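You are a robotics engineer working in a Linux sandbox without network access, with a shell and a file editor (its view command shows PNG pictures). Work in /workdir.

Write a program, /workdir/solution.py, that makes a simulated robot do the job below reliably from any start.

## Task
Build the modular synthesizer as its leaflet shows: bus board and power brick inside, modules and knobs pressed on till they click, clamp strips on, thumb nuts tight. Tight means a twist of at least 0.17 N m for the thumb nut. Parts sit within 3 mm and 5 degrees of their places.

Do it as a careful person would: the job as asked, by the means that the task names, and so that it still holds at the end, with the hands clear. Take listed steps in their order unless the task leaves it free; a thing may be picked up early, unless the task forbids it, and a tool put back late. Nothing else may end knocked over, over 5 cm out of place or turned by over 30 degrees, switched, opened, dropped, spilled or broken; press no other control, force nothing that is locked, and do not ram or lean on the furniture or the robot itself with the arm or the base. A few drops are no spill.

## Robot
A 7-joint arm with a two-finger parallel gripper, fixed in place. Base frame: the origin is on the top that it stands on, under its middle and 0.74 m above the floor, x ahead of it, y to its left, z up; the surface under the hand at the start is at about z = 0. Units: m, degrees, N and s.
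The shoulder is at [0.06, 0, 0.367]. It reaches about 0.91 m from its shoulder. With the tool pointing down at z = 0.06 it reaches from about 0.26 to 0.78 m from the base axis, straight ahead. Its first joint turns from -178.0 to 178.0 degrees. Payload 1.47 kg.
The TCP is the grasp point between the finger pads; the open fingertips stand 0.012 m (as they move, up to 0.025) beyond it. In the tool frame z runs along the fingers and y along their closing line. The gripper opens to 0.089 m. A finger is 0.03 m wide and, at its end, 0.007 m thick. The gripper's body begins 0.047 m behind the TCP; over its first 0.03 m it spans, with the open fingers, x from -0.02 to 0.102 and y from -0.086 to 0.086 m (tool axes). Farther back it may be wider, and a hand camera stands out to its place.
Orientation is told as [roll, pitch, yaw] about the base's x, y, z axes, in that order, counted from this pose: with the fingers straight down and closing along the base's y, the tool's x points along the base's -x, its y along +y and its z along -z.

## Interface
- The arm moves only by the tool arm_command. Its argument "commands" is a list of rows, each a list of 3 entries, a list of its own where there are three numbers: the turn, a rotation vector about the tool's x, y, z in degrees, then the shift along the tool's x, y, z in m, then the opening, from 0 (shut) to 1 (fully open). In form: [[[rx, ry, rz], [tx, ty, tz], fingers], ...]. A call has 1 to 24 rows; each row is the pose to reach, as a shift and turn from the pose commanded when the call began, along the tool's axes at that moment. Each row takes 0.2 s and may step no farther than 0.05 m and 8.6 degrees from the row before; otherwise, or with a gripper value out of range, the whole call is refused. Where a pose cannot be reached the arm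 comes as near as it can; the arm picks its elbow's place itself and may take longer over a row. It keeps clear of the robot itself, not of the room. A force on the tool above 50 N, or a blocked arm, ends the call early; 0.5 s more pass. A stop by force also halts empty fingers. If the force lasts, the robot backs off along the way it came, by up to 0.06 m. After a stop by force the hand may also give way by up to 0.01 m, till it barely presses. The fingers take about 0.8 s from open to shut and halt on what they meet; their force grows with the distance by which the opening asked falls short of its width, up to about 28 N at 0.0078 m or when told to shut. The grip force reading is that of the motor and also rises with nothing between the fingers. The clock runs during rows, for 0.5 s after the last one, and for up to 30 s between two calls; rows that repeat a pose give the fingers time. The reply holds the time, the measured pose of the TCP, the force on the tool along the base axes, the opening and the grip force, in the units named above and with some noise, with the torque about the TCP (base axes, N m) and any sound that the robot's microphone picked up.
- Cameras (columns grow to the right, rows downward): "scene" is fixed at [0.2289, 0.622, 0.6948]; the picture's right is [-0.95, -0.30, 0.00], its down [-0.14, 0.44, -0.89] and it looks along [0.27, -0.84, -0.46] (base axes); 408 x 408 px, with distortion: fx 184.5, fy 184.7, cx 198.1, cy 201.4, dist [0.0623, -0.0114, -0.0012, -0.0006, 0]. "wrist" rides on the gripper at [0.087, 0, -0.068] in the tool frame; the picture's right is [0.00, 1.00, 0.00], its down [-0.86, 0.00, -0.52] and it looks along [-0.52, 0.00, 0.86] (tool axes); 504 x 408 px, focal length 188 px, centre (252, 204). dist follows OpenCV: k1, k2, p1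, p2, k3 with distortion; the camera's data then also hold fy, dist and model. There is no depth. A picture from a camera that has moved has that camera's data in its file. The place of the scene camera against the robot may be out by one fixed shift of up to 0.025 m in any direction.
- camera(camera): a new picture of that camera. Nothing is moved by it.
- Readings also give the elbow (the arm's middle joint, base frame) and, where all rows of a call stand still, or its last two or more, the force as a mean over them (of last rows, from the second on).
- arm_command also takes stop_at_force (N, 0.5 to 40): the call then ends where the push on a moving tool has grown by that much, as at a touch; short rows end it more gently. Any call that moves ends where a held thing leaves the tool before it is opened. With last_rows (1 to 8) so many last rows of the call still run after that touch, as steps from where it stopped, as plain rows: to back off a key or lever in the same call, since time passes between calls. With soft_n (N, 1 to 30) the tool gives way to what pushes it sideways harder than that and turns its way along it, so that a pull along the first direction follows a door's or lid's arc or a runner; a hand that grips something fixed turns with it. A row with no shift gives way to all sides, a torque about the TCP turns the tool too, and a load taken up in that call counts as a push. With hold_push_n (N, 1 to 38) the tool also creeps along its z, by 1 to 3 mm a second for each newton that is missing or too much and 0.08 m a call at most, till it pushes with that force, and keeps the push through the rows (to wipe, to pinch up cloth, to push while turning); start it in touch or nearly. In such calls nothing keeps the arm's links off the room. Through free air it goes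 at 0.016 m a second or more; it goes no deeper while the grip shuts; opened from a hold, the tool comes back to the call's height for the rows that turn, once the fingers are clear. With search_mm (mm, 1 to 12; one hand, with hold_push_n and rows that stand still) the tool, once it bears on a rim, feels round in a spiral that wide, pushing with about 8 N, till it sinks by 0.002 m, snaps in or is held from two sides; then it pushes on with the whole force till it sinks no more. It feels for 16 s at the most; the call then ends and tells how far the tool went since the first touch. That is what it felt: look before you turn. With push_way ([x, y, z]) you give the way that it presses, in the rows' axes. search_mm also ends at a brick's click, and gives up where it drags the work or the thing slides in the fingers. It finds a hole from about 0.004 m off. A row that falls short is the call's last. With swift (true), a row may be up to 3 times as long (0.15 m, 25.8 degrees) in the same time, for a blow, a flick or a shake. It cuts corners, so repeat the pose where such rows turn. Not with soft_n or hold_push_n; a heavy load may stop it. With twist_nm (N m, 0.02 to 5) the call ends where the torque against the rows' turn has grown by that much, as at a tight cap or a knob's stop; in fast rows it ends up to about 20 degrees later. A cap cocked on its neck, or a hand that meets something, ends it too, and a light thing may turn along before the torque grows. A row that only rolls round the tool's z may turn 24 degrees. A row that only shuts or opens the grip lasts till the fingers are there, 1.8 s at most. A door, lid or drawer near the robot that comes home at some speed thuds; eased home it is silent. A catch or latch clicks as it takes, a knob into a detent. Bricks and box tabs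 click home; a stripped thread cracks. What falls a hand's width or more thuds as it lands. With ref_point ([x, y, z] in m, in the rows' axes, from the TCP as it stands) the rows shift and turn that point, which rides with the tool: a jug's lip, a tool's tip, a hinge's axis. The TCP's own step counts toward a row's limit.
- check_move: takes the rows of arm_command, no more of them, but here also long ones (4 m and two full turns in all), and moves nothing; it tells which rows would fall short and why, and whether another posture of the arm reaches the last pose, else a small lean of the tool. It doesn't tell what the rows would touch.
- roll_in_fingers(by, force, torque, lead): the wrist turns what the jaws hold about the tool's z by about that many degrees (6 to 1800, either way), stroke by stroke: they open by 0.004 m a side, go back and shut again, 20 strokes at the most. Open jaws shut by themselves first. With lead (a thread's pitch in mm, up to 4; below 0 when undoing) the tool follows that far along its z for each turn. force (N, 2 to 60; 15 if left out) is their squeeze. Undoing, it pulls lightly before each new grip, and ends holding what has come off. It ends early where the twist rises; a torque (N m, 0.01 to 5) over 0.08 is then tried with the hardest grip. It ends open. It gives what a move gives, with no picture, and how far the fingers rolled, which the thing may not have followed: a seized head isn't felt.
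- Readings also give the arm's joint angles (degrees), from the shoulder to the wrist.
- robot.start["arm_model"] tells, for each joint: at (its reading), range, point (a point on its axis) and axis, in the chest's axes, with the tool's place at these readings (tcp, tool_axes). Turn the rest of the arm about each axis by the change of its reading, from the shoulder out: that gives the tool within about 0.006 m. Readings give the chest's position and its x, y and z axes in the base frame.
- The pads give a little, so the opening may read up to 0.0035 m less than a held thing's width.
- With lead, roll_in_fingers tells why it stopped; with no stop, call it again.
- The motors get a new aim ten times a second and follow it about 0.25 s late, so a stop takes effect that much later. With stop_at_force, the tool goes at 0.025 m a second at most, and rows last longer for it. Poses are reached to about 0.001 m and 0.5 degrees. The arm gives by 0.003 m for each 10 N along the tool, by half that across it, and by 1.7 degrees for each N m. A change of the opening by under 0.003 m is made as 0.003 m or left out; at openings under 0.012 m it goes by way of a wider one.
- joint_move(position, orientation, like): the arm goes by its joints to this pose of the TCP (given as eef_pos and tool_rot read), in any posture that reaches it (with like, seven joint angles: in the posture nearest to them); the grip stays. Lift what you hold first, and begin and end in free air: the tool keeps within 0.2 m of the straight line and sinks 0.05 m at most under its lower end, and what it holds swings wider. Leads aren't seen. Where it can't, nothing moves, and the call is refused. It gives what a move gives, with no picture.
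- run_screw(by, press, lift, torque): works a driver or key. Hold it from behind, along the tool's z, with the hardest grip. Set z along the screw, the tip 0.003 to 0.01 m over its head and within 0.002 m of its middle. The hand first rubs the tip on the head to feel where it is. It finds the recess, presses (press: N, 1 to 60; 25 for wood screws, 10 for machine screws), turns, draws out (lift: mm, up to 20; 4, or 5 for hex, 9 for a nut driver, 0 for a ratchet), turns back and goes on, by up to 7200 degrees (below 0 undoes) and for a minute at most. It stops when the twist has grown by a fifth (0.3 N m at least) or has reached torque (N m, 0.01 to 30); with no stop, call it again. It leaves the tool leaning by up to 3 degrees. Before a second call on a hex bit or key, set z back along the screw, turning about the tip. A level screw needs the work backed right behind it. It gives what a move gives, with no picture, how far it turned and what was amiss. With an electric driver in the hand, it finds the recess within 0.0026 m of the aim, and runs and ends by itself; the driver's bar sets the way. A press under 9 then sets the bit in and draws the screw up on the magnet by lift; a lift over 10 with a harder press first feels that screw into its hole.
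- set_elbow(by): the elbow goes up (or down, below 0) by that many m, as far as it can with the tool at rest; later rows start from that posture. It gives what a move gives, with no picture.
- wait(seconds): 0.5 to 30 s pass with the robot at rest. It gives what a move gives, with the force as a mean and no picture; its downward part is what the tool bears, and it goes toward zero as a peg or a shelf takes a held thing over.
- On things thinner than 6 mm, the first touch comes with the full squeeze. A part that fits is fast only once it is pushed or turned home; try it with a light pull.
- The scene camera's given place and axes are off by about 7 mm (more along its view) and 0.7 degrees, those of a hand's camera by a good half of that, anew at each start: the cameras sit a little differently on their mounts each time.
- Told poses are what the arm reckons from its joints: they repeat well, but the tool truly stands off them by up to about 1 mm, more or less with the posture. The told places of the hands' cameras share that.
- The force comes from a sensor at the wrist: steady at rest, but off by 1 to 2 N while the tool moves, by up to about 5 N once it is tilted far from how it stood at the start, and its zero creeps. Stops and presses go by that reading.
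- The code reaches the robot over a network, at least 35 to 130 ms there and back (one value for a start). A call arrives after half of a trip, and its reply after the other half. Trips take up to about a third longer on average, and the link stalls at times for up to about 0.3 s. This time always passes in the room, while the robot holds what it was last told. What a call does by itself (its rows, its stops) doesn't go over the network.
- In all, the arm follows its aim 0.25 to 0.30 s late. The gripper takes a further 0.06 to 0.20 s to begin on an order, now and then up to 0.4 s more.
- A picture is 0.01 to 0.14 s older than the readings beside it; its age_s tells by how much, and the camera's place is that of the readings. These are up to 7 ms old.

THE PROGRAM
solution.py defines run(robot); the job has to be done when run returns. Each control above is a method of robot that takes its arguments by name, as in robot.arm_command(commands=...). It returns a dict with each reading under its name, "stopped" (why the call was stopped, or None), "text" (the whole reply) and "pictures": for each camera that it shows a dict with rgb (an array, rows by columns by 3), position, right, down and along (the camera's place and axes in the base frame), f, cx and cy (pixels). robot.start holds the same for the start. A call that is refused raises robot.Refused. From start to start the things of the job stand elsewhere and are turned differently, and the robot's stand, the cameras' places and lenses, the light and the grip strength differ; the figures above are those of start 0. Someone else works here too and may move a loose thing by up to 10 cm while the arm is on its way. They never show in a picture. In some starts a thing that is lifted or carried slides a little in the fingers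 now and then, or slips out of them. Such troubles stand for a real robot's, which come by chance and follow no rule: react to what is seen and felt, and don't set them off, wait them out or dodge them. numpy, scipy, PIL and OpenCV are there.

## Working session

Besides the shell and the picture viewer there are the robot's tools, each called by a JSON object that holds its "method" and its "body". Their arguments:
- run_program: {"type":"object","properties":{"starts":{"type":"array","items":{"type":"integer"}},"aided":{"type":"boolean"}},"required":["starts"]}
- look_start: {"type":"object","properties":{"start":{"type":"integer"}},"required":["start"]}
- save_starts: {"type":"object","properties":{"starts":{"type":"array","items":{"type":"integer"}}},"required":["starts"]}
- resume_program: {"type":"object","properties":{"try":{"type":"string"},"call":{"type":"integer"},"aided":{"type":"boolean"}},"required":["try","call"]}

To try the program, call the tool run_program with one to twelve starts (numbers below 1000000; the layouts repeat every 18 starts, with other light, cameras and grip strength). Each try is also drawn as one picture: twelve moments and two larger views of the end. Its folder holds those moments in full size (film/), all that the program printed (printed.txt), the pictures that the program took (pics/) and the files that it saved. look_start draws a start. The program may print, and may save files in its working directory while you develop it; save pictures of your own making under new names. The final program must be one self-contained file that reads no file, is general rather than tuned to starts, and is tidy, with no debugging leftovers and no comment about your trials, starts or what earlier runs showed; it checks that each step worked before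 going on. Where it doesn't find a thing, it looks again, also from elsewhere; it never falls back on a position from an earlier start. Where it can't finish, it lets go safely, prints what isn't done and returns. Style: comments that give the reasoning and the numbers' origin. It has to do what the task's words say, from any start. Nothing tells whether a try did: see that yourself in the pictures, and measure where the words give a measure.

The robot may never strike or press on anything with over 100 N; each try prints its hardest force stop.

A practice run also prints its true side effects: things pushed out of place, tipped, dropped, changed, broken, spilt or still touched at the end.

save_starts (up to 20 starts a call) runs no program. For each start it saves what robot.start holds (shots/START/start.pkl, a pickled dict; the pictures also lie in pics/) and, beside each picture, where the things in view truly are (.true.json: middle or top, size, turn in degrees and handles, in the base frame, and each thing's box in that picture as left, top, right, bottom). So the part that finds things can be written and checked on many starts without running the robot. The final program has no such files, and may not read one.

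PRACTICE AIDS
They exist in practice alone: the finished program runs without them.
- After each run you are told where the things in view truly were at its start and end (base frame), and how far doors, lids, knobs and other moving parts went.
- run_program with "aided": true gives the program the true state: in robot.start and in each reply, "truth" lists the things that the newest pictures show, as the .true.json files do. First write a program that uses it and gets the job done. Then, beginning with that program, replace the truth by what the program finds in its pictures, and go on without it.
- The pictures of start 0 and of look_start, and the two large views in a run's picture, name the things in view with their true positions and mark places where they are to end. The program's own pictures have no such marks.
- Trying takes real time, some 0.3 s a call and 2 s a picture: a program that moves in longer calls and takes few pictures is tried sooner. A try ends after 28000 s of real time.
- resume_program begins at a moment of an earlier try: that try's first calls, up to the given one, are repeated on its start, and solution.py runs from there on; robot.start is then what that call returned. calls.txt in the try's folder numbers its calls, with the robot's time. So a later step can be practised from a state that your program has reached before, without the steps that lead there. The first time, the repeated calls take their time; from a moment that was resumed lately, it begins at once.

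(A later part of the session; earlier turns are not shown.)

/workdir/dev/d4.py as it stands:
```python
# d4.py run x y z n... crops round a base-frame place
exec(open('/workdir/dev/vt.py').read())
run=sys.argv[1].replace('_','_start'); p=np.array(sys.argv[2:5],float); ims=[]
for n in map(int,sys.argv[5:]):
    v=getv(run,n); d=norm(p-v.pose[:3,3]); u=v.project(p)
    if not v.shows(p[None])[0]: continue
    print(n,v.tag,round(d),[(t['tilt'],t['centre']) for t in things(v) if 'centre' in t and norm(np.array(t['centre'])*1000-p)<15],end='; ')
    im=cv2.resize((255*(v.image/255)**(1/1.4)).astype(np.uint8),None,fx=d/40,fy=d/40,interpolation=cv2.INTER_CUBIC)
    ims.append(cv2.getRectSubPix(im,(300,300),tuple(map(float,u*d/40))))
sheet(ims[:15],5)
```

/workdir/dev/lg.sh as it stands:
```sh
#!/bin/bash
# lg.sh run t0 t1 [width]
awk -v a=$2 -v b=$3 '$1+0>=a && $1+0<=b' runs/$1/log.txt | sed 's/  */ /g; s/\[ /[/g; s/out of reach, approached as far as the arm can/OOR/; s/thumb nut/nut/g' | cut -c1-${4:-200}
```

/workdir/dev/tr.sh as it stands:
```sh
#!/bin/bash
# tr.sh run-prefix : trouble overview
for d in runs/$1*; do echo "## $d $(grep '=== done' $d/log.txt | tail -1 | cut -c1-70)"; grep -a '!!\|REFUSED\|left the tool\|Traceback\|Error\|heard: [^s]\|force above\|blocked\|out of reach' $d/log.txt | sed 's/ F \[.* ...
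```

{"method": "run_program", "body": {"starts": [145,146,147,148,149,150,151,152,153,154,155,157]}}

```text
start 145: the program ran to its end; ended at 1307 s after 523 calls; force stops 0; side effects: none; picture: runs/039_start145/film.png
truly, at the start (base frame, m): synthesizer case middle [0.474, -0.163, 0.034], turned 135.0 degrees; bus board middle [0.724, -0.042, 0.02], turned 118.0 degrees; power brick middle [0.722, -0.227, 0.013], turned 135.0 degrees; clamp strip middle [0.621, -0.034, 0.022], turned 134.0 degrees; clamp strip middle [0.588, -0.066, 0.022], turned 134.0 degrees; red oscillator module middle [0.776, -0.28, 0.026], turned 135.0 degrees; blue filter module middle [0.676, -0.38, 0.026], turned 135.0 degrees; yellow envelope module middle [0.622, -0.327, 0.026], turned 135.0 degrees; white mixer module middle [0.83, -0.334, 0.026], turned 135.0 degrees; green delay module middle [0.73, -0.434, 0.026], turned 135.0 degrees; thumb nut middle [0.301, -0.031, 0.011], turned 135.0 degrees; thumb nut middle [0.266, 0.005, 0.011], turned 135.0 degrees; thumb nut middle [0.231, 0.041, 0.011], turned 135.0 degrees; thumb nut middle [0.196, 0.076, 0.011], turned 135.0 degrees; encoder knob middle [0.379, 0.046, 0.013], turned 135.0 degrees; encoder knob middle [0.344, 0.082, 0.013], turned 135.0 degrees
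truly, at the end (base frame, m): synthesizer case middle [0.47, -0.163, 0.034], turned 135.0 degrees; bus board middle [0.452, -0.182, 0.019], turned 135.0 degrees; power brick middle [0.489, -0.145, 0.017], turned 135.0 degrees; clamp strip middle [0.513, -0.123, 0.053], turned 134.0 degrees; clamp strip middle [0.43, -0.204, 0.053], turned 135.0 degrees; red oscillator module middle [0.528, -0.221, 0.05], turned 135.0 degrees; blue filter module middle [0.499, -0.192, 0.05], turned 135.0 degrees; yellow envelope module middle [0.47, -0.163, 0.05], turned 135.0 degrees; white mixer module middle [0.413, -0.105, 0.05], turned 135.0 degrees; green delay module middle [0.442, -0.134, 0.05], turned 135.0 degrees; thumb nut middle [0.598, -0.209, 0.064], turned 117.0 degrees; thumb nut middle [0.515, -0.29, 0.064], turned 63.0 degrees; thumb nut middle [0.426, -0.036, 0.064], turned 61.0 degrees; thumb nut middle [0.343, -0.117, 0.064], turned 87.0 degrees; encoder knob middle [0.389, -0.128, 0.06], turned -137.0 degrees; encoder knob middle [0.418, -0.157, 0.06], turned 164.0 degrees
The synthesizer is built.

start 146: the program ran to its end; ended at 1391 s after 507 calls; force stops 0; side effects: none; picture: runs/039_start146/film.png
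truly, at the start (base frame, m): synthesizer case middle [0.44, -0.121, 0.034], turned 134.0 degrees; bus board middle [0.642, 0.032, 0.022], turned 117.0 degrees; power brick middle [0.701, -0.207, 0.013], turned 128.0 degrees; clamp strip middle [0.572, -0.017, 0.022], turned 131.0 degrees; clamp strip middle [0.537, -0.048, 0.022], turned 131.0 degrees; red oscillator module middle [0.749, -0.266, 0.026], turned 128.0 degrees; blue filter module middle [0.636, -0.353, 0.026], turned 128.0 degrees; yellow envelope module middle [0.59, -0.293, 0.026], turned 128.0 degrees; white mixer module middle [0.795, -0.327, 0.026], turned 128.0 degrees; green delay module middle [0.683, -0.413, 0.026], turned 128.0 degrees; thumb nut middle [0.274, 0.002, 0.011], turned 135.0 degrees; thumb nut middle [0.238, 0.038, 0.011], turned 135.0 degrees; thumb nut middle [0.203, 0.073, 0.011], turned 135.0 degrees; thumb nut middle [0.168, 0.108, 0.011], turned 135.0 degrees; encoder knob middle [0.351, 0.08, 0.013], turned 135.0 degrees; encoder knob middle [0.316, 0.115, 0.013], turned 135.0 degrees
truly, at the end (base frame, m): synthesizer case middle [0.439, -0.121, 0.034], turned 134.0 degrees; bus board middle [0.42, -0.139, 0.019], turned -46.0 degrees; power brick middle [0.457, -0.103, 0.017], turned 134.0 degrees; clamp strip middle [0.398, -0.161, 0.053], turned 134.0 degrees; clamp strip middle [0.48, -0.082, 0.053], turned 134.0 degrees; red oscillator module middle [0.496, -0.18, 0.05], turned 134.0 degrees; blue filter module middle [0.467, -0.15, 0.05], turned 134.0 degrees; yellow envelope module middle [0.439, -0.121, 0.05], turned 134.0 degrees; white mixer module middle [0.382, -0.062, 0.05], turned 134.0 degrees; green delay module middle [0.411, -0.092, 0.05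], turned 134.0 degrees; thumb nut middle [0.565, -0.168, 0.064], turned 13.0 degrees; thumb nut middle [0.482, -0.249, 0.065], turned 39.0 degrees; thumb nut middle [0.396, 0.007, 0.064], turned 47.0 degrees; thumb nut middle [0.312, -0.073, 0.064], turned 88.0 degrees; encoder knob middle [0.359, -0.085, 0.06], turned -150.0 degrees; encoder knob middle [0.387, -0.114, 0.06], turned 149.0 degrees
The synthesizer is built.

start 147: the program ran to its end; ended at 1322 s after 521 calls; force stops 0; side effects: none; picture: runs/039_start147/film.png
truly, at the start (base frame, m): synthesizer case middle [0.474, -0.163, 0.034], turned 135.0 degrees; bus board middle [0.64, -0.013, 0.025], turned 132.0 degrees; power brick middle [0.747, -0.216, 0.013], turned 120.0 degrees; clamp strip middle [0.599, -0.05, 0.022], turned 132.0 degrees; clamp strip middle [0.564, -0.082, 0.022], turned 132.0 degrees; red oscillator module middle [0.776, -0.28, 0.026], turned 135.0 degrees; blue filter module middle [0.676, -0.38, 0.026], turned 135.0 degrees; yellow envelope module middle [0.622, -0.327, 0.026], turned 135.0 degrees; white mixer module middle [0.83, -0.334, 0.026], turned 135.0 degrees; green delay module middle [0.73, -0.434, 0.026], turned 135.0 degrees; thumb nut middle [0.308, -0.035, 0.011], turned 136.0 degrees; thumb nut middle [0.272, -0.001, 0.011], turned 136.0 degrees; thumb nut middle [0.236, 0.034, 0.011], turned 136.0 degrees; thumb nut middle [0.2, 0.068, 0.011], turned 136.0 degrees; encoder knob middle [0.384, 0.044, 0.013], turned 136.0 degrees; encoder knob middle [0.348, 0.079, 0.013], turned 136.0 degrees
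truly, at the end (base frame, m): synthesizer case middle [0.469, -0.164, 0.034], turned 135.0 degrees; bus board middle [0.451, -0.183, 0.019], turned 135.0 degrees; power brick middle [0.487, -0.146, 0.017], turned 135.0 degrees; clamp strip middle [0.429, -0.206, 0.053], turned 136.0 degrees; clamp strip middle [0.508, -0.123, 0.053], turned 135.0 degrees; red oscillator module middle [0.527, -0.222, 0.05], turned 135.0 degrees; blue filter module middle [0.498, -0.193, 0.05], turned 135.0 degrees; yellow envelope module middle [0.469, -0.164, 0.05], turned 136.0 degrees; white mixer module middle [0.411, -0.107, 0.05], turned 135.0 degrees; green delay module middle [0.44, -0.136, 0.05], turned 135.0 degrees; thumb nut middle [0.597, -0.209, 0.064], turned 123.0 degrees; thumb nut middle [0.342, -0.12, 0.064], turned 57.0 degrees; thumb nut middle [0.423, -0.037, 0.064], turned 78.0 degrees; thumb nut middle [0.515, -0.291, 0.064], turned 93.0 degrees; encoder knob middle [0.388, -0.13, 0.06], turned -133.0 degrees; encoder knob middle [0.417, -0.159, 0.06], turned 152.0 degrees
The synthesizer is built.

start 148: the program ran to its end; ended at 1342 s after 526 calls; force stops 0; side effects: none; picture: runs/039_start148/film.png
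truly, at the start (base frame, m): synthesizer case middle [0.22, -0.35, 0.034], turned 90.0 degrees; bus board middle [0.46, -0.436, 0.017], turned 73.0 degrees; power brick middle [0.346, -0.587, 0.013], turned 11.0 degrees; clamp strip middle [0.404, -0.328, 0.022], turned 87.0 degrees; clamp strip middle [0.357, -0.326, 0.022], turned 87.0 degrees; red oscillator module middle [0.361, -0.653, 0.026], turned 87.0 degrees; blue filter module middle [0.219, -0.647, 0.026], turned 87.0 degrees; yellow envelope module middle [0.045, -0.567, 0.022], turned -161.0 degrees; white mixer module middle [0.357, -0.729, 0.026], turned 87.0 degrees; green delay module middle [0.215, -0.723, 0.026], turned 87.0 degrees; thumb nut middle [0.195, -0.142, 0.011], turned 90.0 degrees; thumb nut middle [0.195, -0.092, 0.011], turned 90.0 degrees; thumb nut middle [0.195, -0.042, 0.011], turned 90.0 degrees; encoder knob middle [0.305, -0.142, 0.013], turned 90.0 degrees; encoder knob middle [0.305, -0.092, 0.013], turned 90.0 degrees; encoder knob middle [0.25, -0.092, 0.013], turned 90.0 degrees
truly, at the end (base frame, m): synthesizer case middle [0.217, -0.349, 0.034], turned 89.0 degrees; bus board middle [0.191, -0.348, 0.019], turned 89.0 degrees; power brick middle [0.244, -0.349, 0.017], turned 89.0 degrees; clamp strip middle [0.16, -0.349, 0.053], turned 89.0 degrees; clamp strip middle [0.276, -0.351, 0.053], turned 89.0 degrees; red oscillator module middle [0.216, -0.431, 0.05], turned 89.0 degrees; blue filter module middle [0.217, -0.39, 0.05], turned 89.0 degrees; yellow envelope module middle [0.217, -0.349, 0.05], turned 89.0 degrees; white mixer module middle [0.219, -0.268, 0.05], turned 89.0 degrees; green delay module middle [0.218, -0.308, 0.05], turned 89.0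 degrees; thumb nut middle [0.157, -0.47, 0.064], turned -58.0 degrees; thumb nut middle [0.273, -0.472, 0.064], turned 60.0 degrees; thumb nut middle [0.277, -0.228, 0.064], turned 2.0 degrees; thumb nut middle [0.161, -0.226, 0.064], turned 26.0 degrees; encoder knob middle [0.186, -0.267, 0.06], turned 164.0 degrees; encoder knob middle [0.185, -0.308, 0.06], turned 104.0 degrees
The synthesizer is built.

start 149: the program ran to its end; ended at 1311 s after 525 calls; force stops 0; side effects: none; picture: runs/039_start149/film.png
truly, at the start (base frame, m): synthesizer case middle [0.474, -0.163, 0.034], turned 135.0 degrees; bus board middle [0.533, 0.115, 0.016], turned -54.0 degrees; power brick middle [0.746, -0.178, 0.013], turned -113.0 degrees; clamp strip middle [0.597, -0.02, 0.022], turned 143.0 degrees; clamp strip middle [0.568, -0.057, 0.022], turned 143.0 degrees; red oscillator module middle [0.775, -0.266, 0.026], turned 135.0 degrees; blue filter module middle [0.676, -0.367, 0.026], turned 135.0 degrees; yellow envelope module middle [0.622, -0.314, 0.026], turned 135.0 degrees; white mixer module middle [0.83, -0.32, 0.026], turned 135.0 degrees; green delay module middle [0.73, -0.421, 0.026], turned 135.0 degrees; thumb nut middle [0.294, -0.04, 0.011], turned 132.0 degrees; thumb nut middle [0.261, -0.003, 0.011], turned 132.0 degrees; thumb nut middle [0.228, 0.034, 0.011], turned 132.0 degrees; thumb nut middle [0.195, 0.072, 0.011], turned 132.0 degrees; encoder knob middle [0.376, 0.033, 0.013], turned 132.0 degrees; encoder knob middle [0.343, 0.07, 0.013], turned 132.0 degrees
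truly, at the end (base frame, m): synthesizer case middle [0.472, -0.164, 0.034], turned 135.0 degrees; bus board middle [0.455, -0.183, 0.019], turned -45.0 degrees; power brick middle [0.491, -0.146, 0.017], turned -45.0 degrees; clamp strip middle [0.513, -0.123, 0.053], turned 135.0 degrees; clamp strip middle [0.432, -0.205, 0.054], turned 135.0 degrees; red oscillator module middle [0.53, -0.222, 0.05], turned 135.0 degrees; blue filter module middle [0.501, -0.193, 0.05], turned 135.0 degrees; yellow envelope module middle [0.472, -0.164, 0.05], turned 135.0 degrees; white mixer module middle [0.415, -0.106, 0.05], turned 135.0 degrees; green delay module middle [0.443, -0.135, 0.05], turned 135.0 degrees; thumb nut middle [0.427, -0.037, 0.064], turned 104.0 degrees; thumb nut middle [0.599, -0.21, 0.064], turned 90.0 degrees; thumb nut middle [0.345, -0.119, 0.065], turned 79.0 degrees; thumb nut middle [0.517, -0.291, 0.064], turned 103.0 degrees; encoder knob middle [0.391, -0.13, 0.06], turned -138.0 degrees; encoder knob middle [0.42, -0.158, 0.06], turned 161.0 degrees
The synthesizer is built.

start 150: the program ran to its end; ended at 1232 s after 511 calls; force stops 0; side effects: none; picture: runs/039_start150/film.png
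truly, at the start (base frame, m): synthesizer case middle [0.47, -0.155, 0.034], turned 136.0 degrees; bus board middle [0.655, 0.01, 0.025], turned 143.0 degrees; power brick middle [0.74, -0.219, 0.013], turned -159.0 degrees; clamp strip middle [0.621, -0.034, 0.022], turned 143.0 degrees; clamp strip middle [0.593, -0.071, 0.022], turned 143.0 degrees; red oscillator module middle [0.776, -0.28, 0.026], turned 135.0 degrees; blue filter module middle [0.676, -0.38, 0.026], turned 135.0 degrees; yellow envelope module middle [0.622, -0.327, 0.026], turned 135.0 degrees; white mixer module middle [0.83, -0.334, 0.026], turned 135.0 degrees; green delay module middle [0.73, -0.434, 0.026], turned 135.0 degrees; thumb nut middle [0.309, -0.033, 0.011], turned 135.0 degrees; thumb nut middle [0.274, 0.002, 0.011], turned 135.0 degrees; thumb nut middle [0.238, 0.038, 0.011], turned 135.0 degrees; thumb nut middle [0.203, 0.073, 0.011], turned 135.0 degrees; encoder knob middle [0.387, 0.045, 0.013], turned 135.0 degrees; encoder knob middle [0.351, 0.08, 0.013], turned 135.0 degrees
truly, at the end (base frame, m): synthesizer case middle [0.467, -0.155, 0.034], turned 136.0 degrees; bus board middle [0.449, -0.174, 0.019], turned 136.0 degrees; power brick middle [0.485, -0.136, 0.017], turned -44.0 degrees; clamp strip middle [0.427, -0.197, 0.053], turned 136.0 degrees; clamp strip middle [0.508, -0.114, 0.053], turned 136.0 degrees; red oscillator module middle [0.525, -0.212, 0.05], turned 136.0 degrees; blue filter module middle [0.496, -0.183, 0.05], turned 136.0 degrees; yellow envelope module middle [0.467, -0.155, 0.05], turned 136.0 degrees; white mixer module middle [0.409, -0.098, 0.05], turned 136.0 degrees; green delay module middle [0.438, -0.126, 0.05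], turned 136.0 degrees; thumb nut middle [0.595, -0.198, 0.064], turned 123.0 degrees; thumb nut middle [0.339, -0.111, 0.064], turned 76.0 degrees; thumb nut middle [0.514, -0.281, 0.064], turned 79.0 degrees; thumb nut middle [0.42, -0.028, 0.064], turned 94.0 degrees; encoder knob middle [0.385, -0.121, 0.06], turned -118.0 degrees; encoder knob middle [0.415, -0.15, 0.06], turned 150.0 degrees
The synthesizer is built.

start 151: the program ran to its end; ended at 2305 s after 821 calls; force stops 0; side effects: none; picture: runs/039_start151/film.png
truly, at the start (base frame, m): synthesizer case middle [0.22, -0.35, 0.034], turned 90.0 degrees; bus board middle [0.464, -0.37, 0.025], turned 87.0 degrees; power brick middle [0.35, -0.571, 0.013], turned 90.0 degrees; clamp strip middle [0.409, -0.368, 0.022], turned 87.0 degrees; clamp strip middle [0.362, -0.366, 0.022], turned 87.0 degrees; red oscillator module middle [0.351, -0.647, 0.026], turned 90.0 degrees; blue filter module middle [0.209, -0.647, 0.026], turned 90.0 degrees; yellow envelope module middle [0.209, -0.571, 0.026], turned 90.0 degrees; white mixer module middle [0.351, -0.723, 0.026], turned 90.0 degrees; green delay module middle [0.209, -0.723, 0.026], turned 90.0 degrees; thumb nut middle [0.195, -0.142, 0.011], turned 90.0 degrees; thumb nut middle [0.195, -0.092, 0.011], turned 90.0 degrees; thumb nut middle [0.195, -0.042, 0.011], turned 90.0 degrees; thumb nut middle [0.195, 0.008, 0.011], turned 90.0 degrees; encoder knob middle [0.305, -0.142, 0.013], turned 90.0 degrees; encoder knob middle [0.305, -0.092, 0.013], turned 90.0 degrees
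truly, at the end (base frame, m): synthesizer case middle [0.221, -0.35, 0.034], turned 90.0 degrees; clamp strip middle [0.279, -0.351, 0.054], turned 90.0 degrees; clamp strip middle [0.163, -0.351, 0.053], turned 90.0 degrees; red oscillator module middle [0.22, -0.432, 0.05], turned 90.0 degrees; blue filter module middle [0.22, -0.391, 0.05], turned 89.0 degrees; yellow envelope module middle [0.221, -0.35, 0.05], turned 89.0 degrees; white mixer module middle [0.221, -0.268, 0.05], turned 90.0 degrees; green delay module middle [0.221, -0.309, 0.05], turned 89.0 degrees; thumb nut middle [0.162, -0.472, 0.064], turned -59.0 degrees; thumb nut middle [0.423, -0.253, 0.013], turned -13.0 degrees; thumb nut middle [0.163, -0.228, 0.064], turned -45.0 degrees; thumb nut middle [0.279, -0.228, 0.065], turned 48.0 degrees; encoder knob middle [0.305, -0.142, 0.013], turned 90.0 degrees; encoder knob middle [0.305, -0.092, 0.013], turned 90.0 degrees; encoder knob middle [0.25, -0.092, 0.013], turned 90.0 degrees; encoder knob middle [0.305, -0.042, 0.013], turned 90.0 degrees
TIME CAP

start 152: the program ran to its end; ended at 1516 s after 584 calls; force stops 0; side effects: none; picture: runs/039_start152/film.png
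truly, at the start (base frame, m): synthesizer case middle [0.22, -0.4, 0.034], turned 90.0 degrees; bus board middle [0.472, -0.314, 0.012], turned 111.0 degrees; power brick middle [0.359, -0.62, 0.013], turned 90.0 degrees; clamp strip middle [0.389, -0.414, 0.022], turned 91.0 degrees; clamp strip middle [0.342, -0.415, 0.022], turned 91.0 degrees; red oscillator module middle [0.36, -0.696, 0.026], turned 90.0 degrees; blue filter module middle [0.218, -0.695, 0.026], turned 90.0 degrees; yellow envelope module middle [0.214, -0.608, 0.026], turned 102.0 degrees; white mixer module middle [0.359, -0.772, 0.026], turned 90.0 degrees; green delay module middle [0.217, -0.771, 0.026], turned 90.0 degrees; thumb nut middle [0.167, -0.191, 0.011], turned 84.0 degrees; thumb nut middle [0.172, -0.142, 0.011], turned 84.0 degrees; thumb nut middle [0.177, -0.092, 0.011], turned 84.0 degrees; thumb nut middle [0.182, -0.042, 0.011], turned 84.0 degrees; knob tray middle [0.229, -0.122, 0.006], turned 84.0 degrees; strip rest middle [0.398, -0.414, 0.009], turned 91.0 degrees
truly, at the end (base frame, m): synthesizer case middle [0.217, -0.4, 0.034], turned 90.0 degrees; bus board middle [0.192, -0.4, 0.019], turned 90.0 degrees; power brick middle [0.244, -0.4, 0.017], turned 90.0 degrees; clamp strip middle [0.276, -0.4, 0.053], turned 91.0 degrees; clamp strip middle [0.159, -0.401, 0.053], turned 91.0 degrees; red oscillator module middle [0.218, -0.482, 0.05], turned 90.0 degrees; blue filter module middle [0.218, -0.441, 0.05], turned 90.0 degrees; yellow envelope module middle [0.217, -0.4, 0.05], turned 90.0 degrees; white mixer module middle [0.217, -0.319, 0.05], turned 90.0 degrees; green delay module middle [0.217, -0.359, 0.05], turned 90.0 degrees; thumb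 nut middle [0.158, -0.279, 0.064], turned 24.0 degrees; thumb nut middle [0.16, -0.523, 0.064], turned 24.0 degrees; thumb nut middle [0.274, -0.278, 0.064], turned -2.0 degrees; thumb nut middle [0.276, -0.522, 0.064], turned 29.0 degrees; encoder knob middle [0.184, -0.36, 0.06], turned 173.0 degrees; encoder knob middle [0.184, -0.319, 0.06], turned 82.0 degrees
The synthesizer is built.

start 153: the program ran to its end; ended at 2307 s after 740 calls; force stops 0; side effects: synth nut1 on the floor; picture: runs/039_start153/film.png
truly, at the start (base frame, m): synthesizer case middle [0.474, -0.155, 0.034], turned 137.0 degrees; bus board middle [0.631, 0.02, 0.025], turned 141.0 degrees; power brick middle [0.7, -0.222, 0.013], turned -140.0 degrees; clamp strip middle [0.597, -0.023, 0.022], turned 141.0 degrees; clamp strip middle [0.568, -0.06, 0.022], turned 141.0 degrees; red oscillator module middle [0.776, -0.28, 0.026], turned 135.0 degrees; blue filter module middle [0.676, -0.38, 0.026], turned 135.0 degrees; yellow envelope module middle [0.622, -0.327, 0.026], turned 135.0 degrees; white mixer module middle [0.83, -0.334, 0.026], turned 135.0 degrees; green delay module middle [0.73, -0.434, 0.026], turned 135.0 degrees; thumb nut middle [0.309, -0.033, 0.011], turned 135.0 degrees; thumb nut middle [0.274, 0.002, 0.011], turned 135.0 degrees; thumb nut middle [0.238, 0.038, 0.011], turned 135.0 degrees; thumb nut middle [0.203, 0.073, 0.011], turned 135.0 degrees; encoder knob middle [0.387, 0.045, 0.013], turned 135.0 degrees; encoder knob middle [0.351, 0.08, 0.013], turned 135.0 degrees
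truly, at the end (base frame, m): synthesizer case middle [0.471, -0.157, 0.034], turned 135.0 degrees; bus board middle [0.453, -0.176, 0.019], turned 136.0 degrees; clamp strip middle [0.431, -0.199, 0.053], turned 135.0 degrees; clamp strip middle [0.513, -0.115, 0.054], turned 135.0 degrees; red oscillator module middle [0.529, -0.214, 0.05], turned 135.0 degrees; blue filter module middle [0.5, -0.185, 0.05], turned 135.0 degrees; yellow envelope module middle [0.471, -0.157, 0.05], turned 135.0 degrees; white mixer module middle [0.413, -0.1, 0.05], turned 135.0 degrees; green delay module middle [0.442, -0.128, 0.05], turned 135.0 degrees; thumb nut middle [0.517, -0.284, 0.064], turned 118.0 degrees; thumb nut middle [0.343, -0.113, 0.064], turned 77.0 degrees; thumb nut middle [0.425, -0.03, 0.065], turned 78.0 degrees; encoder knob middle [0.387, 0.045, 0.013], turned 135.0 degrees; encoder knob middle [0.351, 0.08, 0.013], turned 135.0 degrees; encoder knob middle [0.313, 0.041, 0.013], turned 135.0 degrees; encoder knob middle [0.316, 0.115, 0.013], turned 135.0 degrees
TIME CAP

start 154: the program ran to its end; ended at 1569 s after 596 calls; force stops 0; side effects: none; picture: runs/039_start154/film.png
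truly, at the start (base frame, m): synthesizer case middle [0.226, -0.339, 0.034], turned 92.0 degrees; bus board middle [0.476, -0.331, 0.025], turned 85.0 degrees; power brick middle [0.356, -0.587, 0.013], turned 98.0 degrees; clamp strip middle [0.405, -0.339, 0.022], turned 90.0 degrees; clamp strip middle [0.358, -0.339, 0.022], turned 90.0 degrees; red oscillator module middle [0.351, -0.647, 0.026], turned 90.0 degrees; blue filter module middle [0.209, -0.647, 0.026], turned 90.0 degrees; yellow envelope module middle [0.209, -0.571, 0.026], turned 90.0 degrees; white mixer module middle [0.351, -0.723, 0.026], turned 90.0 degrees; green delay module middle [0.209, -0.723, 0.026], turned 90.0 degrees; thumb nut middle [0.195, -0.142, 0.011], turned 90.0 degrees; thumb nut middle [0.195, -0.092, 0.011], turned 90.0 degrees; thumb nut middle [0.195, -0.042, 0.011], turned 90.0 degrees; thumb nut middle [0.195, 0.008, 0.011], turned 90.0 degrees; encoder knob middle [0.305, -0.142, 0.013], turned 90.0 degrees; encoder knob middle [0.305, -0.092, 0.013], turned 90.0 degrees
truly, at the end (base frame, m): synthesizer case middle [0.224, -0.339, 0.034], turned 92.0 degrees; bus board middle [0.198, -0.34, 0.019], turned 92.0 degrees; power brick middle [0.25, -0.338, 0.017], turned -88.0 degrees; clamp strip middle [0.165, -0.341, 0.053], turned 92.0 degrees; clamp strip middle [0.283, -0.338, 0.053], turned 92.0 degrees; red oscillator module middle [0.226, -0.421, 0.05], turned 92.0 degrees; blue filter module middle [0.225, -0.38, 0.05], turned 92.0 degrees; yellow envelope module middle [0.224, -0.339, 0.05], turned 92.0 degrees; white mixer module middle [0.221, -0.257, 0.05], turned 92.0 degrees; green delay module middle [0.223, -0.298, 0.05], turned 92.0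 degrees; thumb nut middle [0.162, -0.219, 0.064], turned -74.0 degrees; thumb nut middle [0.17, -0.463, 0.064], turned 17.0 degrees; thumb nut middle [0.278, -0.215, 0.064], turned 3.0 degrees; thumb nut middle [0.286, -0.459, 0.064], turned 141.0 degrees; encoder knob middle [0.191, -0.34, 0.06], turned -178.0 degrees; encoder knob middle [0.257, -0.338, 0.06], turned 107.0 degrees
The synthesizer is built.

start 155: the program ran to its end; ended at 1482 s after 547 calls; force stops 0; side effects: none; picture: runs/039_start155/film.png
truly, at the start (base frame, m): synthesizer case middle [0.467, -0.15, 0.034], turned 136.0 degrees; bus board middle [0.611, -0.005, 0.025], turned 135.0 degrees; power brick middle [0.741, -0.209, 0.013], turned -138.0 degrees; clamp strip middle [0.572, -0.044, 0.022], turned 135.0 degrees; clamp strip middle [0.539, -0.077, 0.022], turned 135.0 degrees; red oscillator module middle [0.776, -0.28, 0.026], turned 135.0 degrees; blue filter module middle [0.676, -0.38, 0.026], turned 135.0 degrees; yellow envelope module middle [0.622, -0.327, 0.026], turned 135.0 degrees; white mixer module middle [0.83, -0.334, 0.026], turned 135.0 degrees; green delay module middle [0.73, -0.434, 0.026], turned 135.0 degrees; thumb nut middle [0.309, -0.033, 0.011], turned 135.0 degrees; thumb nut middle [0.274, 0.002, 0.011], turned 135.0 degrees; thumb nut middle [0.238, 0.038, 0.011], turned 135.0 degrees; thumb nut middle [0.203, 0.073, 0.011], turned 135.0 degrees; encoder knob middle [0.387, 0.045, 0.013], turned 135.0 degrees; encoder knob middle [0.351, 0.08, 0.013], turned 135.0 degrees
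truly, at the end (base frame, m): synthesizer case middle [0.466, -0.151, 0.034], turned 135.0 degrees; power brick middle [0.484, -0.132, 0.017], turned -45.0 degrees; clamp strip middle [0.426, -0.192, 0.053], turned 135.0 degrees; clamp strip middle [0.508, -0.11, 0.053], turned 135.0 degrees; red oscillator module middle [0.524, -0.208, 0.05], turned 135.0 degrees; blue filter module middle [0.495, -0.18, 0.05], turned 135.0 degrees; yellow envelope module middle [0.466, -0.151, 0.05], turned 135.0 degrees; white mixer module middle [0.408, -0.093, 0.05], turned 135.0 degrees; green delay module middle [0.437, -0.122, 0.05], turned 135.0 degrees; thumb nut middle [0.593, -0.195, 0.064], turned 120.0 degrees; thumb nut middle [0.338, -0.106, 0.064], turned 75.0 degrees; thumb nut middle [0.42, -0.024, 0.064], turned 77.0 degrees; thumb nut middle [0.512, -0.278, 0.064], turned 99.0 degrees; encoder knob middle [0.385, -0.117, 0.06], turned -121.0 degrees; encoder knob middle [0.443, -0.174, 0.06], turned 165.0 degrees; encoder knob middle [0.472, -0.203, 0.06], turned 165.0 degrees
The synthesizer is built.

start 157: the program ran to its end; ended at 1349 s after 513 calls; force stops 0; side effects: none; picture: runs/039_start157/film.png
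truly, at the start (base frame, m): synthesizer case middle [0.474, -0.163, 0.034], turned 135.0 degrees; bus board middle [0.678, 0.009, 0.015], turned -47.0 degrees; power brick middle [0.737, -0.225, 0.013], turned 62.0 degrees; clamp strip middle [0.6, -0.049, 0.022], turned 133.0 degrees; clamp strip middle [0.566, -0.081, 0.022], turned 133.0 degrees; red oscillator module middle [0.776, -0.28, 0.026], turned 135.0 degrees; blue filter module middle [0.676, -0.38, 0.026], turned 135.0 degrees; yellow envelope module middle [0.622, -0.327, 0.026], turned 135.0 degrees; white mixer module middle [0.83, -0.334, 0.026], turned 135.0 degrees; green delay module middle [0.73, -0.434, 0.026], turned 135.0 degrees; thumb nut middle [0.296, -0.039, 0.011], turned 128.0 degrees; thumb nut middle [0.265, 0.0, 0.011], turned 128.0 degrees; thumb nut middle [0.235, 0.04, 0.011], turned 128.0 degrees; thumb nut middle [0.204, 0.079, 0.011], turned 128.0 degrees; encoder knob middle [0.383, 0.028, 0.013], turned 128.0 degrees; encoder knob middle [0.352, 0.068, 0.013], turned 128.0 degrees
truly, at the end (base frame, m): synthesizer case middle [0.472, -0.163, 0.034], turned 135.0 degrees; bus board middle [0.454, -0.181, 0.019], turned 135.0 degrees; power brick middle [0.491, -0.145, 0.017], turned 135.0 degrees; clamp strip middle [0.432, -0.205, 0.053], turned 135.0 degrees; clamp strip middle [0.514, -0.124, 0.053], turned 135.0 degrees; red oscillator module middle [0.53, -0.221, 0.05], turned 135.0 degrees; blue filter module middle [0.501, -0.192, 0.05], turned 135.0 degrees; yellow envelope module middle [0.472, -0.163, 0.05], turned 135.0 degrees; white mixer module middle [0.415, -0.105, 0.05], turned 134.0 degrees; green delay module middle [0.443, -0.134, 0.05],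 turned 135.0 degrees; thumb nut middle [0.428, -0.036, 0.064], turned 115.0 degrees; thumb nut middle [0.599, -0.209, 0.064], turned 83.0 degrees; thumb nut middle [0.517, -0.291, 0.064], turned 37.0 degrees; thumb nut middle [0.345, -0.117, 0.064], turned 101.0 degrees; encoder knob middle [0.391, -0.128, 0.06], turned -127.0 degrees; encoder knob middle [0.449, -0.186, 0.06], turned 157.0 degrees
The synthesizer is built.
```

```bash
cd /workdir; dev/tr.sh 039 14 | cut -c1-130
```

```text
## runs/039_start145 1301.6 === done knob [81. 33. 52.] real 2091 cpu 170
1307.4 !! The synthesizer is built.
## runs/039_start146 1384.7 === done knob [81. 33. 52.] real 2144 cpu 108
1390.9 !! The synthesizer is built.
## runs/039_start147 1316.2 === done knob [81. 33. 52.] real 2147 cpu 132
1322.3 !! The synthesizer is built.
## runs/039_start148 1335.1 === done knob [81. 33. 52.] real 2088 cpu 133
 172.4 #74 arm_11 [-233.8 -12.3 137.2 y88.1] stopped in row 5: the held thing left the tool
 173.8 !! the blue module slipped out of the fingers.
1341.6 !! The synthesizer is built.
## runs/039_start149 1305.3 === done knob [81. 33. 52.] real 2096 cpu 104
 190.1 !! the yellow module is not where it was.
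1311.2 !! The synthesizer is built.
## runs/039_start150 1227.2 === done knob [81. 33. 52.] real 1990 cpu 128
1232.3 !! The synthesizer is built.
## runs/039_start151  904.7 === done thumb nut [122.  58.  58.] real 1517 cpu 137
 321.9 !! the white module is not where it was.
 483.7 #192 arm_15 [74.8 -26.8 119.4 y-149.3 T17.9] stopped in row 8: the held thing left the tool
 485.2 !! the thumb nut slipped out of the fingers.
 924.3 !! the thumb nut is not where it was.
     x3
1534.3 #553 arm_18 [76.4 -190.0 122.1 y-126.3 T9.8] stopped in row 4: the held thing left the tool
1535.7 !! the thumb nut slipped out of the fingers.
1705.5 !! the thumb nut is not where it was.
1840.1 !! no thumb nut is to be found.
2036.1 !! the thumb nut is not where it was.
2219.9 #790 arm_11 [41.7 -181.2 123.2 y-130.9 T18.1] stopped in row 4: the held thing left the tool
2221.3 !! the thumb nut slipped out of the fingers.
2305.1 !! TIME CAP
## runs/039_start152 1508.3 === done knob [81. 33. 52.] real 2405 cpu 304
 199.8 #94 arm_10 [-117.3 -6.6 138.3 y96.0 T0.4] stopped in row 5: the held thing left the tool
 201.2 !! the yellow module slipped out of the fingers.
1127.0 !! the thumb nut is not where it was.
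1516.3 !! The synthesizer is built.
## runs/039_start153  920.0 === done thumb nut [122.  58.  58.] real 1519 cpu 120
 96.9 !! the power brick is not where it was.
 931.3 #344 arm_15 [187.9 -12.9 118.7 y-125.3 T10.0] stopped in row 4: the held thing left the tool
 932.8 !! the thumb nut slipped out of the fingers.
1049.8 #379 arm_14 [138.6 -198.1 117.0 y-128.7 T0.3] heard: thud | stopped in row 5: the held thing left the tool
1051.3 #380 arm_4 [138.8 -198.1 116.8 y-128.8 T0.3] heard: thud, thud
1051.3 !! the thumb nut slipped out of the fingers.
1265.7 !! the thumb nut is not where it was.
1569.6 !! no thumb nut is to be found.
     x3
2306.7 !! TIME CAP
## runs/039_start154 1562.1 === done knob [81. 33. 52.] real 2374 cpu 233
 730.7 #293 arm_11 [258.5 -20.4 121.5 y-162.1 T24.9] heard: thud | stopped in row 5: the held thing left the tool
 732.1 !! the thumb nut slipped out of the fingers.
 902.5 !! the fingers did not get hold of the thumb nut.
     x3
1014.5 !! the thumb nut is not where it was.
1568.5 !! The synthesizer is built.
## runs/039_start155 1474.9 === done knob [81. 33. 52.] real 2281 cpu 234
 172.7 #72 arm_13 [-179.3 -18.2 143.5 y-90.2 T11.4] stopped in row 7: the held thing left the tool
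 174.2 !! the blue module slipped out of the fingers.
1481.8 !! The synthesizer is built.
## runs/039_start157 1342.4 === done knob [81. 33. 52.] real 2105 cpu 132
1348.4 !! The synthesizer is built.
```

```bash
cd /workdir; dev/lg.sh 039_start153 920 1075 175 | grep -av 'join' | cut -c1-175 | head -70
```

```text
 920.0 #336 arm_2 [121.0 57.3 120.2 y-132.6 T0.4] F [1.4, 0.7, 0.1] w 31.9 [-14 -3 -8 163 -1 20 -23] 
 920.0 #337 v76 tighten
 920.0 case True 0.72 [470.5 -156.6 0.0 y135.0]
 920.0 sits nut True 0.72 [-0.4 -0.1 -0.0 y0.0]
 920.0 === done nut [122. 58. 58.] real 1519 cpu 120
 920.0 === install nut [-122. -58. 58.] real 1519 cpu 120
 922.6 #338 arm_7 [275.3 50.2 103.8 y-134.2 T14.8] F [1.5, 0.6, 0.7] w 31.9 [-3 -12 5 174 2 32 -1] 
 922.6 #339 v77 locate
 922.6 confirm thu True 9 [0.69, 0.93] [252.0 26.5 4.2 y-135.0] moved [2.6 0. ]
 922.6 take thu tool on part [1.4 -0.0 30.6 y-0.0 T10.0] open 34 tool [274.8 3.1 34.6 y15.0 T10.0]
 925.3 #340 arm_6 [248.3 20.5 66.2 y-120.1 T9.7] F [1.3, 1.0, 0.3] w 35.3 [-4 4 5 170 -10 16 -4] 
 925.3 #341 v78 take
 925.3 confirm thu True 77 [0.89, 0.73] [251.7 26.4 4.2 y-120.0] moved [0.3 0. ]
 928.5 #342 arm_10 [251.0 25.1 35.1 y-120.2 T9.7] F [1.4, 0.7, 0.5] w 35.3 [0 15 -3 168 -19 7 2] 
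 929.9 #343 arm_2 [251.1 25.1 35.1 y-120.2 T9.7] F [1.2, 0.9, 0.8] w 24.3 [0 15 -3 168 -19 7 2] 
 931.3 #344 arm_15 [187.9 -12.9 118.7 y-125.3 T10.0] F [1.6, 1.0, -0.1] w 0.0 [-9 0 7 158 -4 33 -8] stopped in row 4: the held thing left the tool
 932.8 #345 arm_4 [187.8 -13.3 118.6 y-125.2 T9.9] F [1.2, 0.8, 0.2] w 0.0 [-9 0 7 158 -4 33 -8] 
 932.8 !! Once more: the nut slipped out of the fingers.
 936.0 #346 arm_12 [215.8 43.4 182.3 y-60.7] F [1.4, 0.6, 0.5] w 0.0 [-3 -36 -7 175 -6 42 -79] 
 936.0 #347 v79 locate
 936.0 confirm thu False [0.0] [231.5 13.7 4.2 y-125.2] moved [0. 0.]
 936.0 note thu/side/0.82[299.7 45.6 1.3 y28.6]
 944.3 #348 arm_8 [242.8 55.9 86.9 y-50.0 T30.0] F [1.7, 0.9, 0.8] w 0.0 [2 8 -4 157 -7 45 -80] 
 944.3 #349 v80 locate
 944.3 confirm thu/side/ True 79 [0.6, 0.69] [298.1 45.4 4.2 y29.5] moved [3.4 0.9]
 944.3 take thu/side/ tool on part [-0.0 -11.8 32.5 y-90.0 T25.0] open 24.2 tool [230.6 33.2 36.5 y74.5 T25.0]
 953.3 #350 arm_12 [310.0 23.2 65.7 y-60.4 T24.7] F [1.7, 0.7, 0.1] w 23.9 [10 6 15 168 -43 30 -7] 
 953.3 #351 v81 take
 953.3 confirm thu/side/ True 80 [0.39, 0.7] [296.2 48.7 4.2 y31.3] moved [3.8 1.8]
 960.2 #352 arm_10 [301.4 38.5 36.8 y-58.6 T24.8] F [1.5, 0.9, 0.5] w 23.9 [10 15 8 166 -63 26 5] 
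 961.6 #353 arm_2 [301.4 38.6 36.8 y-58.6 T24.8] F [1.7, 0.8, 0.6] w 14.1 [10 15 8 166 -63 26 5] 
 967.5 #354 arm_18 [215.8 -206.9 121.3 y-133.6 T24.6] F [1.4, 0.9, 0.2] w 14.1 [7 29 10 113 1 62 15] 
 974.8 #355 arm_24 [215.9 -207.5 33.0 y-134.0 T25.1] F [1.3, 1.0, 0.7] w 14.1 [8 41 9 111 0 52 15] stopped in row 24: TOUCH
 974.8 lowered True off [0.01 -0.04 -0.9 ]
 976.0 #356 arm_2 [215.9 -207.5 33.0 y-134.0 T25.1] F [1.5, 1.0, 0.4] w 19.8 [8 41 9 111 0 52 15] 
 977.1 #357 arm_2 [207.1 -216.6 62.5 y-134.0 T25.0] F [1.8, 0.6, 0.3] w 19.8 [7 39 9 109 1 57 14] 
 979.8 #358 arm_10 [238.6 -167.9 175.8 y-114.8] F [1.6, 0.8, 0.3] w 19.8 [6 -1 14 146 0 34 0] 
 979.8 #359 v82 locate
 979.8 confirm thu/side/ False [0.54] [224.0 -199.2 0.4 y-44.0] moved [0. 0.]
 979.8 note thu/side/0.83[221.9 -201.6 2.9 y-44.5]
 988.5 #360 arm_8 [225.0 -194.5 107.9 y-114.9 T29.8] F [1.3, 1.1, 0.4] w 19.8 [10 33 11 110 -6 67 5] 
 988.5 #361 v83 locate
 988.5 confirm thu/side/ True 82 [0.79, 0.69] [221.9 -200.9 0.8 y-44.0] moved [2.3 0.6]
 988.5 take thu/side/ tool on part [15.4 -0.0 30.0 y180.0 T50.0] open 34 tool [455.2 157.8 30.0 y-88.9 T50.0]
1000.6 #362 arm_24 [250.4 -228.9 83.4 y135.9 T50.0] F [1.4, 0.9, 0.3] w 33.4 [56 45 -15 105 -27 69 149] 
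1001.8 #363 arm_2 [251.1 -228.7 50.8 y136.0 T49.9] F [1.2, 1.0, 0.0] w 33.4 [55 49 -15 104 -27 66 150] 
1001.8 #364 v84 take
1001.8 confirm thu/side/ True 83 [0.41, 0.75] [223.1 -202.3 0.8 y-44.5] moved [1.8 0.5]
1008.8 #365 arm_10 [234.0 -212.6 31.3 y135.5 T49.9] F [1.1, 1.1, 0.3] w 33.4 [54 51 -16 106 -28 62 151] 
1010.2 #366 arm_2 [234.0 -212.6 31.3 y135.5 T49.9] F [0.9, 1.1, 0.5] w 23.9 [54 51 -16 106 -28 62 151] 
1016.0 #367 arm_24 [212.9 -209.7 117.2 y-133.7 T29.9] F [2.0, 0.9, 0.1] w 23.9 [8 34 9 107 3 69 13] 
1023.3 #368 arm_24 [212.6 -210.7 30.2 y-133.7 T29.8] F [1.3, 0.9, 1.1] w 23.9 [9 46 8 104 2 60 13] stopped in row 24: TOUCH
1023.3 lowered True off [0.6 -0.13 -0.01]
1024.8 #369 arm_2 [212.6 -210.7 30.1 y-133.7 T29.8] F [1.4, 1.1, 0.7] w 28.9 [9 46 8 104 2 60 13] 
1025.8 #370 arm_2 [202.0 -222.2 58.8 y-133.6 T29.8] F [1.7, 0.9, 0.6] w 28.9 [8 44 8 101 2 64 13] 
1028.5 #371 arm_10 [238.2 -169.9 174.9 y-114.9 T0.4] F [1.6, 1.1, 0.6] w 28.9 [8 0 12 145 0 35 0] 
1028.5 #372 v85 locate
1028.5 confirm thu/side/ False [0.39] [231.6 -191.0 9.9 y46.6 T79.8] moved [0. 0.]
1028.5 note thu/side/0.76[218.7 -203.8 3.5 y37.4]
1034.0 #373 arm_8 [222.1 -196.1 108.3 y-115.2 T29.8] F [1.8, 0.9, 0.5] w 28.9 [10 33 10 110 -5 68 4] 
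1034.0 #374 v86 locate
1034.0 confirm thu True 85 [0.49, 0.87] [221.9 -201.4 0.8 y37.4] moved [4.8 0. ]
1034.0 take thu tool on part [0.0 -0.0 28.4 y-0.0] open 34 tool [455.9 142.7 28.4 y22.4]
1040.8 #375 arm_10 [221.9 -201.2 61.0 y-112.5] F [2.2, 1.3, 0.3] w 33.8 [11 25 8 138 -11 18 5] 
1040.8 #376 v87 take
1040.8 confirm thu True 86 [0.65, 0.89] [222.7 -200.6 0.8 y-112.6] moved [1.2 0. ]
1046.9 #377 arm_10 [222.7 -200.9 29.3 y-112.5] F [1.9, 1.1, 0.2] w 33.8 [13 31 5 137 -12 13 7] 
1048.3 #378 arm_2 [222.7 -200.8 29.3 y-112.5 T0.5] F [2.0, 1.1, 0.2] w 24.3 [12 31 6 137 -12 13 6] 
1049.8 #379 arm_14 [138.6 -198.1 117.0 y-128.7 T0.3] F [2.3, 1.1, 0.0] w 0.0 [4 20 6 131 -4 29 7] heard: thud | stopped in row 5: the held thing left the tool
1051.3 #380 arm_4 [138.8 -198.1 116.8 y-128.8 T0.3] F [1.8, 1.1, 0.2] w 0.0 [4 20 6 131 -4 29 7] heard: thud, thud
```

```bash
cd /workdir; f(){ dev/lg.sh $1 $2 $3 260 | grep -a '!!\|confirm\|note\|take thu\|=== \|lowered\|survey [a-z]' | sed 's/tool on part/on/; s/ moved.*//; s/kno[0-9.]*\[[^]]*\]//g; s/tra[0-9.]*\[[^]]*\]//g; s/  */ /g; s/Once more: //' | cut -c1-${4:-150}; }; f 039_start151 480 560; echo ...; f 039_start151 900 1560 | head -70
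```

```text
 485.2 !! the nut slipped out of the fingers.
 487.1 confirm thu False [0.0] [124.5 -11.7 49.4 y-149.3]
 487.1 note thu0.87[210.3 28.2 1.7 y-89.3] thu0.45[153.5 -59.4 0.9 y-89.3]
 495.6 confirm thu True 57 [0.83, 0.7] [208.6 28.0 3.5 y-89.3]
 495.6 take thu on [3.7 -0.0 32.4 y-0.0 T25.0] open 34 tool [197.9 -139.7 36.4 y45.0 T25.0]
 502.1 confirm thu True 58 [0.65, 0.78] [208.3 27.7 3.5 y-44.3]
 516.2 lowered True off [-0.38 0.55 4.42]
...
 904.7 === done nut [122. 58. 58.] real 1517 cpu 137
 904.7 === install nut [-122. -58. 58.] real 1517 cpu 137
 908.1 confirm thu True 57 [0.59, 0.65] [153.8 -59.1 -0.8 y-89.3]
 908.1 take thu on [8.0 -0.0 28.4 y-0.0] open 30 tool [281.4 -190.2 28.4 y90.0]
 924.3 confirm thu True 76 [0.66, 0.59] [150.3 -60.0 4.0 y1.1 T17.0]
 924.3 !! the nut is not where it was.
 933.2 confirm thu False 77 [0.59, 0.11] [150.3 -60.0 4.0 y1.1 T17.0]
 933.2 note thu0.62[153.0 -60.1 0.0 y-89.3]
 994.1 survey whi0.46[-194.6 121.4 2
1000.0 confirm thu True 86 [0.61, 0.51] [153.6 -59.1 -0.8 y-89.3]
1000.0 take thu on [8.0 -0.0 28.4 y-0.0] open 34 tool [281.3 -190.3 28.4 y90.0]
1016.1 confirm thu False 87 [0.6, 0.21] [153.6 -59.1 -0.8 y0.7]
1016.1 !! the nut is not where it was.
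1071.9 survey whi0.46[-194.6 121.4 2
1154.5 survey whi0.46[-194.6 121.4 2
1159.2 confirm thu True 96 [0.67, 0.61] [150.0 -59.4 -0.1 y-89.5 T23.1]
1159.2 take thu on [-2.6 0.0 31.8 y-0.0 T18.0] open 34 tool [279.9 -191.9 31.0 y89.5 T5.8]
1168.5 confirm thu True 113 [0.35, 0.49] [154.8 -59.0 -0.8 y-0.8]
1168.5 !! the nut is not where it was.
1223.8 survey whi0.46[-194.6 121.4 2
1301.1 survey whi0.46[-194.6 121.4 2
1305.7 confirm thu True 122 [0.57, 0.53] [153.8 -59.4 -0.8 y-89.3]
1305.7 take thu on [-8.0 -0.0 28.4 y-0.0] open 34 tool [281.6 -190.2 28.4 y-90.0]
1331.1 lowered True off [0.43 0.11 5.4 ]
1336.2 confirm thu False [0.35] [101.6 -200.5 4.9 y-89.8 T0.3]
1336.2 note
1345.2 confirm thu False 118 [0.52, 0.13] [1.9 -19.0 55.6 y-89.9 T36.2]
1345.2 note thu0.48[-3.1 28.1 49.7 y-89.3]
1357.5 confirm thu False 141 [0.48, 0.07] [-3.1 28.1 49.7 y-89.3]
1357.5 note
1418.3 survey whi0.46[-194.6 121.4 2
1499.6 survey whi0.46[-194.6 121.4 2
1504.6 confirm thu/side/ False 151 [0.62, 0.47] [99.9 -208.0 2.1 y76.1]
1504.6 note thu0.76[101.6 -201.7 2.4 y-89.3]
1517.8 confirm thu True 167 [0.26, 0.61] [102.6 -201.4 -1.0 y-89.3]
1517.8 take thu on [-1.4 0.0 30.6 y-0.0 T10.0] open 34 tool [421.7 -250.5 30.6 y-30.0 T10.0]
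1524.0 confirm thu True 168 [0.38, 0.42] [102.6 -200.2 -1.0 y-119.3]
1535.7 !! the nut slipped out of the fingers.
1537.4 confirm thu False [0.38] [102.3 -200.0 -1.0 y-126.2]
1537.4 note thu0.50[99.8 -208.8 1.2 y-89.3]
```

```bash
cd /workdir; python3 dev/d4.py 039_151 281 -197 7 57 76 77 86 87 96 113 114 122 139 2>&1 | cut -c1-300; cp v/a.png v/b.png; python3 dev/d4.py 039_151 422 -249 7 140 151 167 168 169 170 171 2>&1 | cut -c1-300; python3 -c "
import cv2,numpy as np
a=cv2.imread('/workdir/v/b.png');b=cv2.imread('/workdir/v/a.png');cv2.imwrite('/workdir/v/a.png',np.vstack([a,b]))"; dev/lg.sh 039_start151 1305 1337 170 | cut -c1-150
```

```text
57 locate 300 []; 76 locate 159 []; 77 take 154 []; 86 survey 385 []; 87 locate 159 []; 96 survey 385 []; 113 locate 159 []; 114 take 154 []; 122 survey 385 []; 139 locate 160 []; 
140 locate 252 []; 151 survey 206 []; 167 locate 161 []; 168 locate 160 []; 169 take 154 []; 170 locate 248 []; 171 survey 565 []; 
1305.7 #477 arm_16 [165.9 -25.7 107.2 y-115.0 T15.2] F [0.2, 1.0, 0.4] w 34.0 [-13 2 -31 158 0 36 -18] 
1305.7 #478 v139 locate
1305.7 confirm thu True 122 [0.57, 0.53] [153.8 -59.4 -0.8 y-89.3] moved [3.8 0. ]
1305.7 take thu tool on part [-8.0 -0.0 28.4 y-0.0] open 34 tool [281.6 -190.2 28.4 y-90.0]
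1317.4 #479 arm_14 [161.4 -58.6 59.8 y-179.5] F [0.3, 0.8, 0.1] w 34.0 [-21 13 -13 162 28 6 29] 
1320.4 #480 arm_10 [161.8 -58.7 28.5 y-179.4] F [0.4, 0.9, 0.4] w 34.0 [-34 22 2 160 35 -2 23] 
1321.9 #481 arm_2 [161.7 -58.8 27.7 y-179.4] F [0.2, 0.7, 0.5] w 24.1 [-35 22 2 160 35 -2 23] 
1326.0 #482 arm_16 [101.5 -192.0 115.2 y-89.7 T0.3] F [0.3, 1.0, 0.0] w 24.1 [-12 18 -23 136 15 28 -46] 
1331.1 #483 arm_13 [101.4 -192.6 33.4 y-89.8 T0.3] F [0.4, 0.8, 0.8] w 24.1 [-19 32 -13 133 24 17 -53] stopped in row 10: TOUCH
1331.1 lowered True off [0.43 0.11 5.4 ]
1332.6 #484 arm_2 [101.4 -192.6 33.3 y-89.7 T0.3] F [0.2, 0.9, 0.5] w 28.9 [-19 32 -13 133 24 17 -53] 
1333.6 #485 arm_2 [101.2 -192.1 65.4 y-89.8] F [0.4, 0.8, 0.2] w 28.9 [-16 26 -17 135 21 21 -50] 
1336.2 #486 arm_9 [123.0 -170.0 184.8 y-124.0] F [0.2, 1.0, 0.2] w 28.9 [-3 1 -32 142 1 37 -1] 
1336.2 #487 v140 locate
1336.2 confirm thu False [0.35] [101.6 -200.5 4.9 y-89.8 T0.3] moved [0. 0.]
1336.2 note
```

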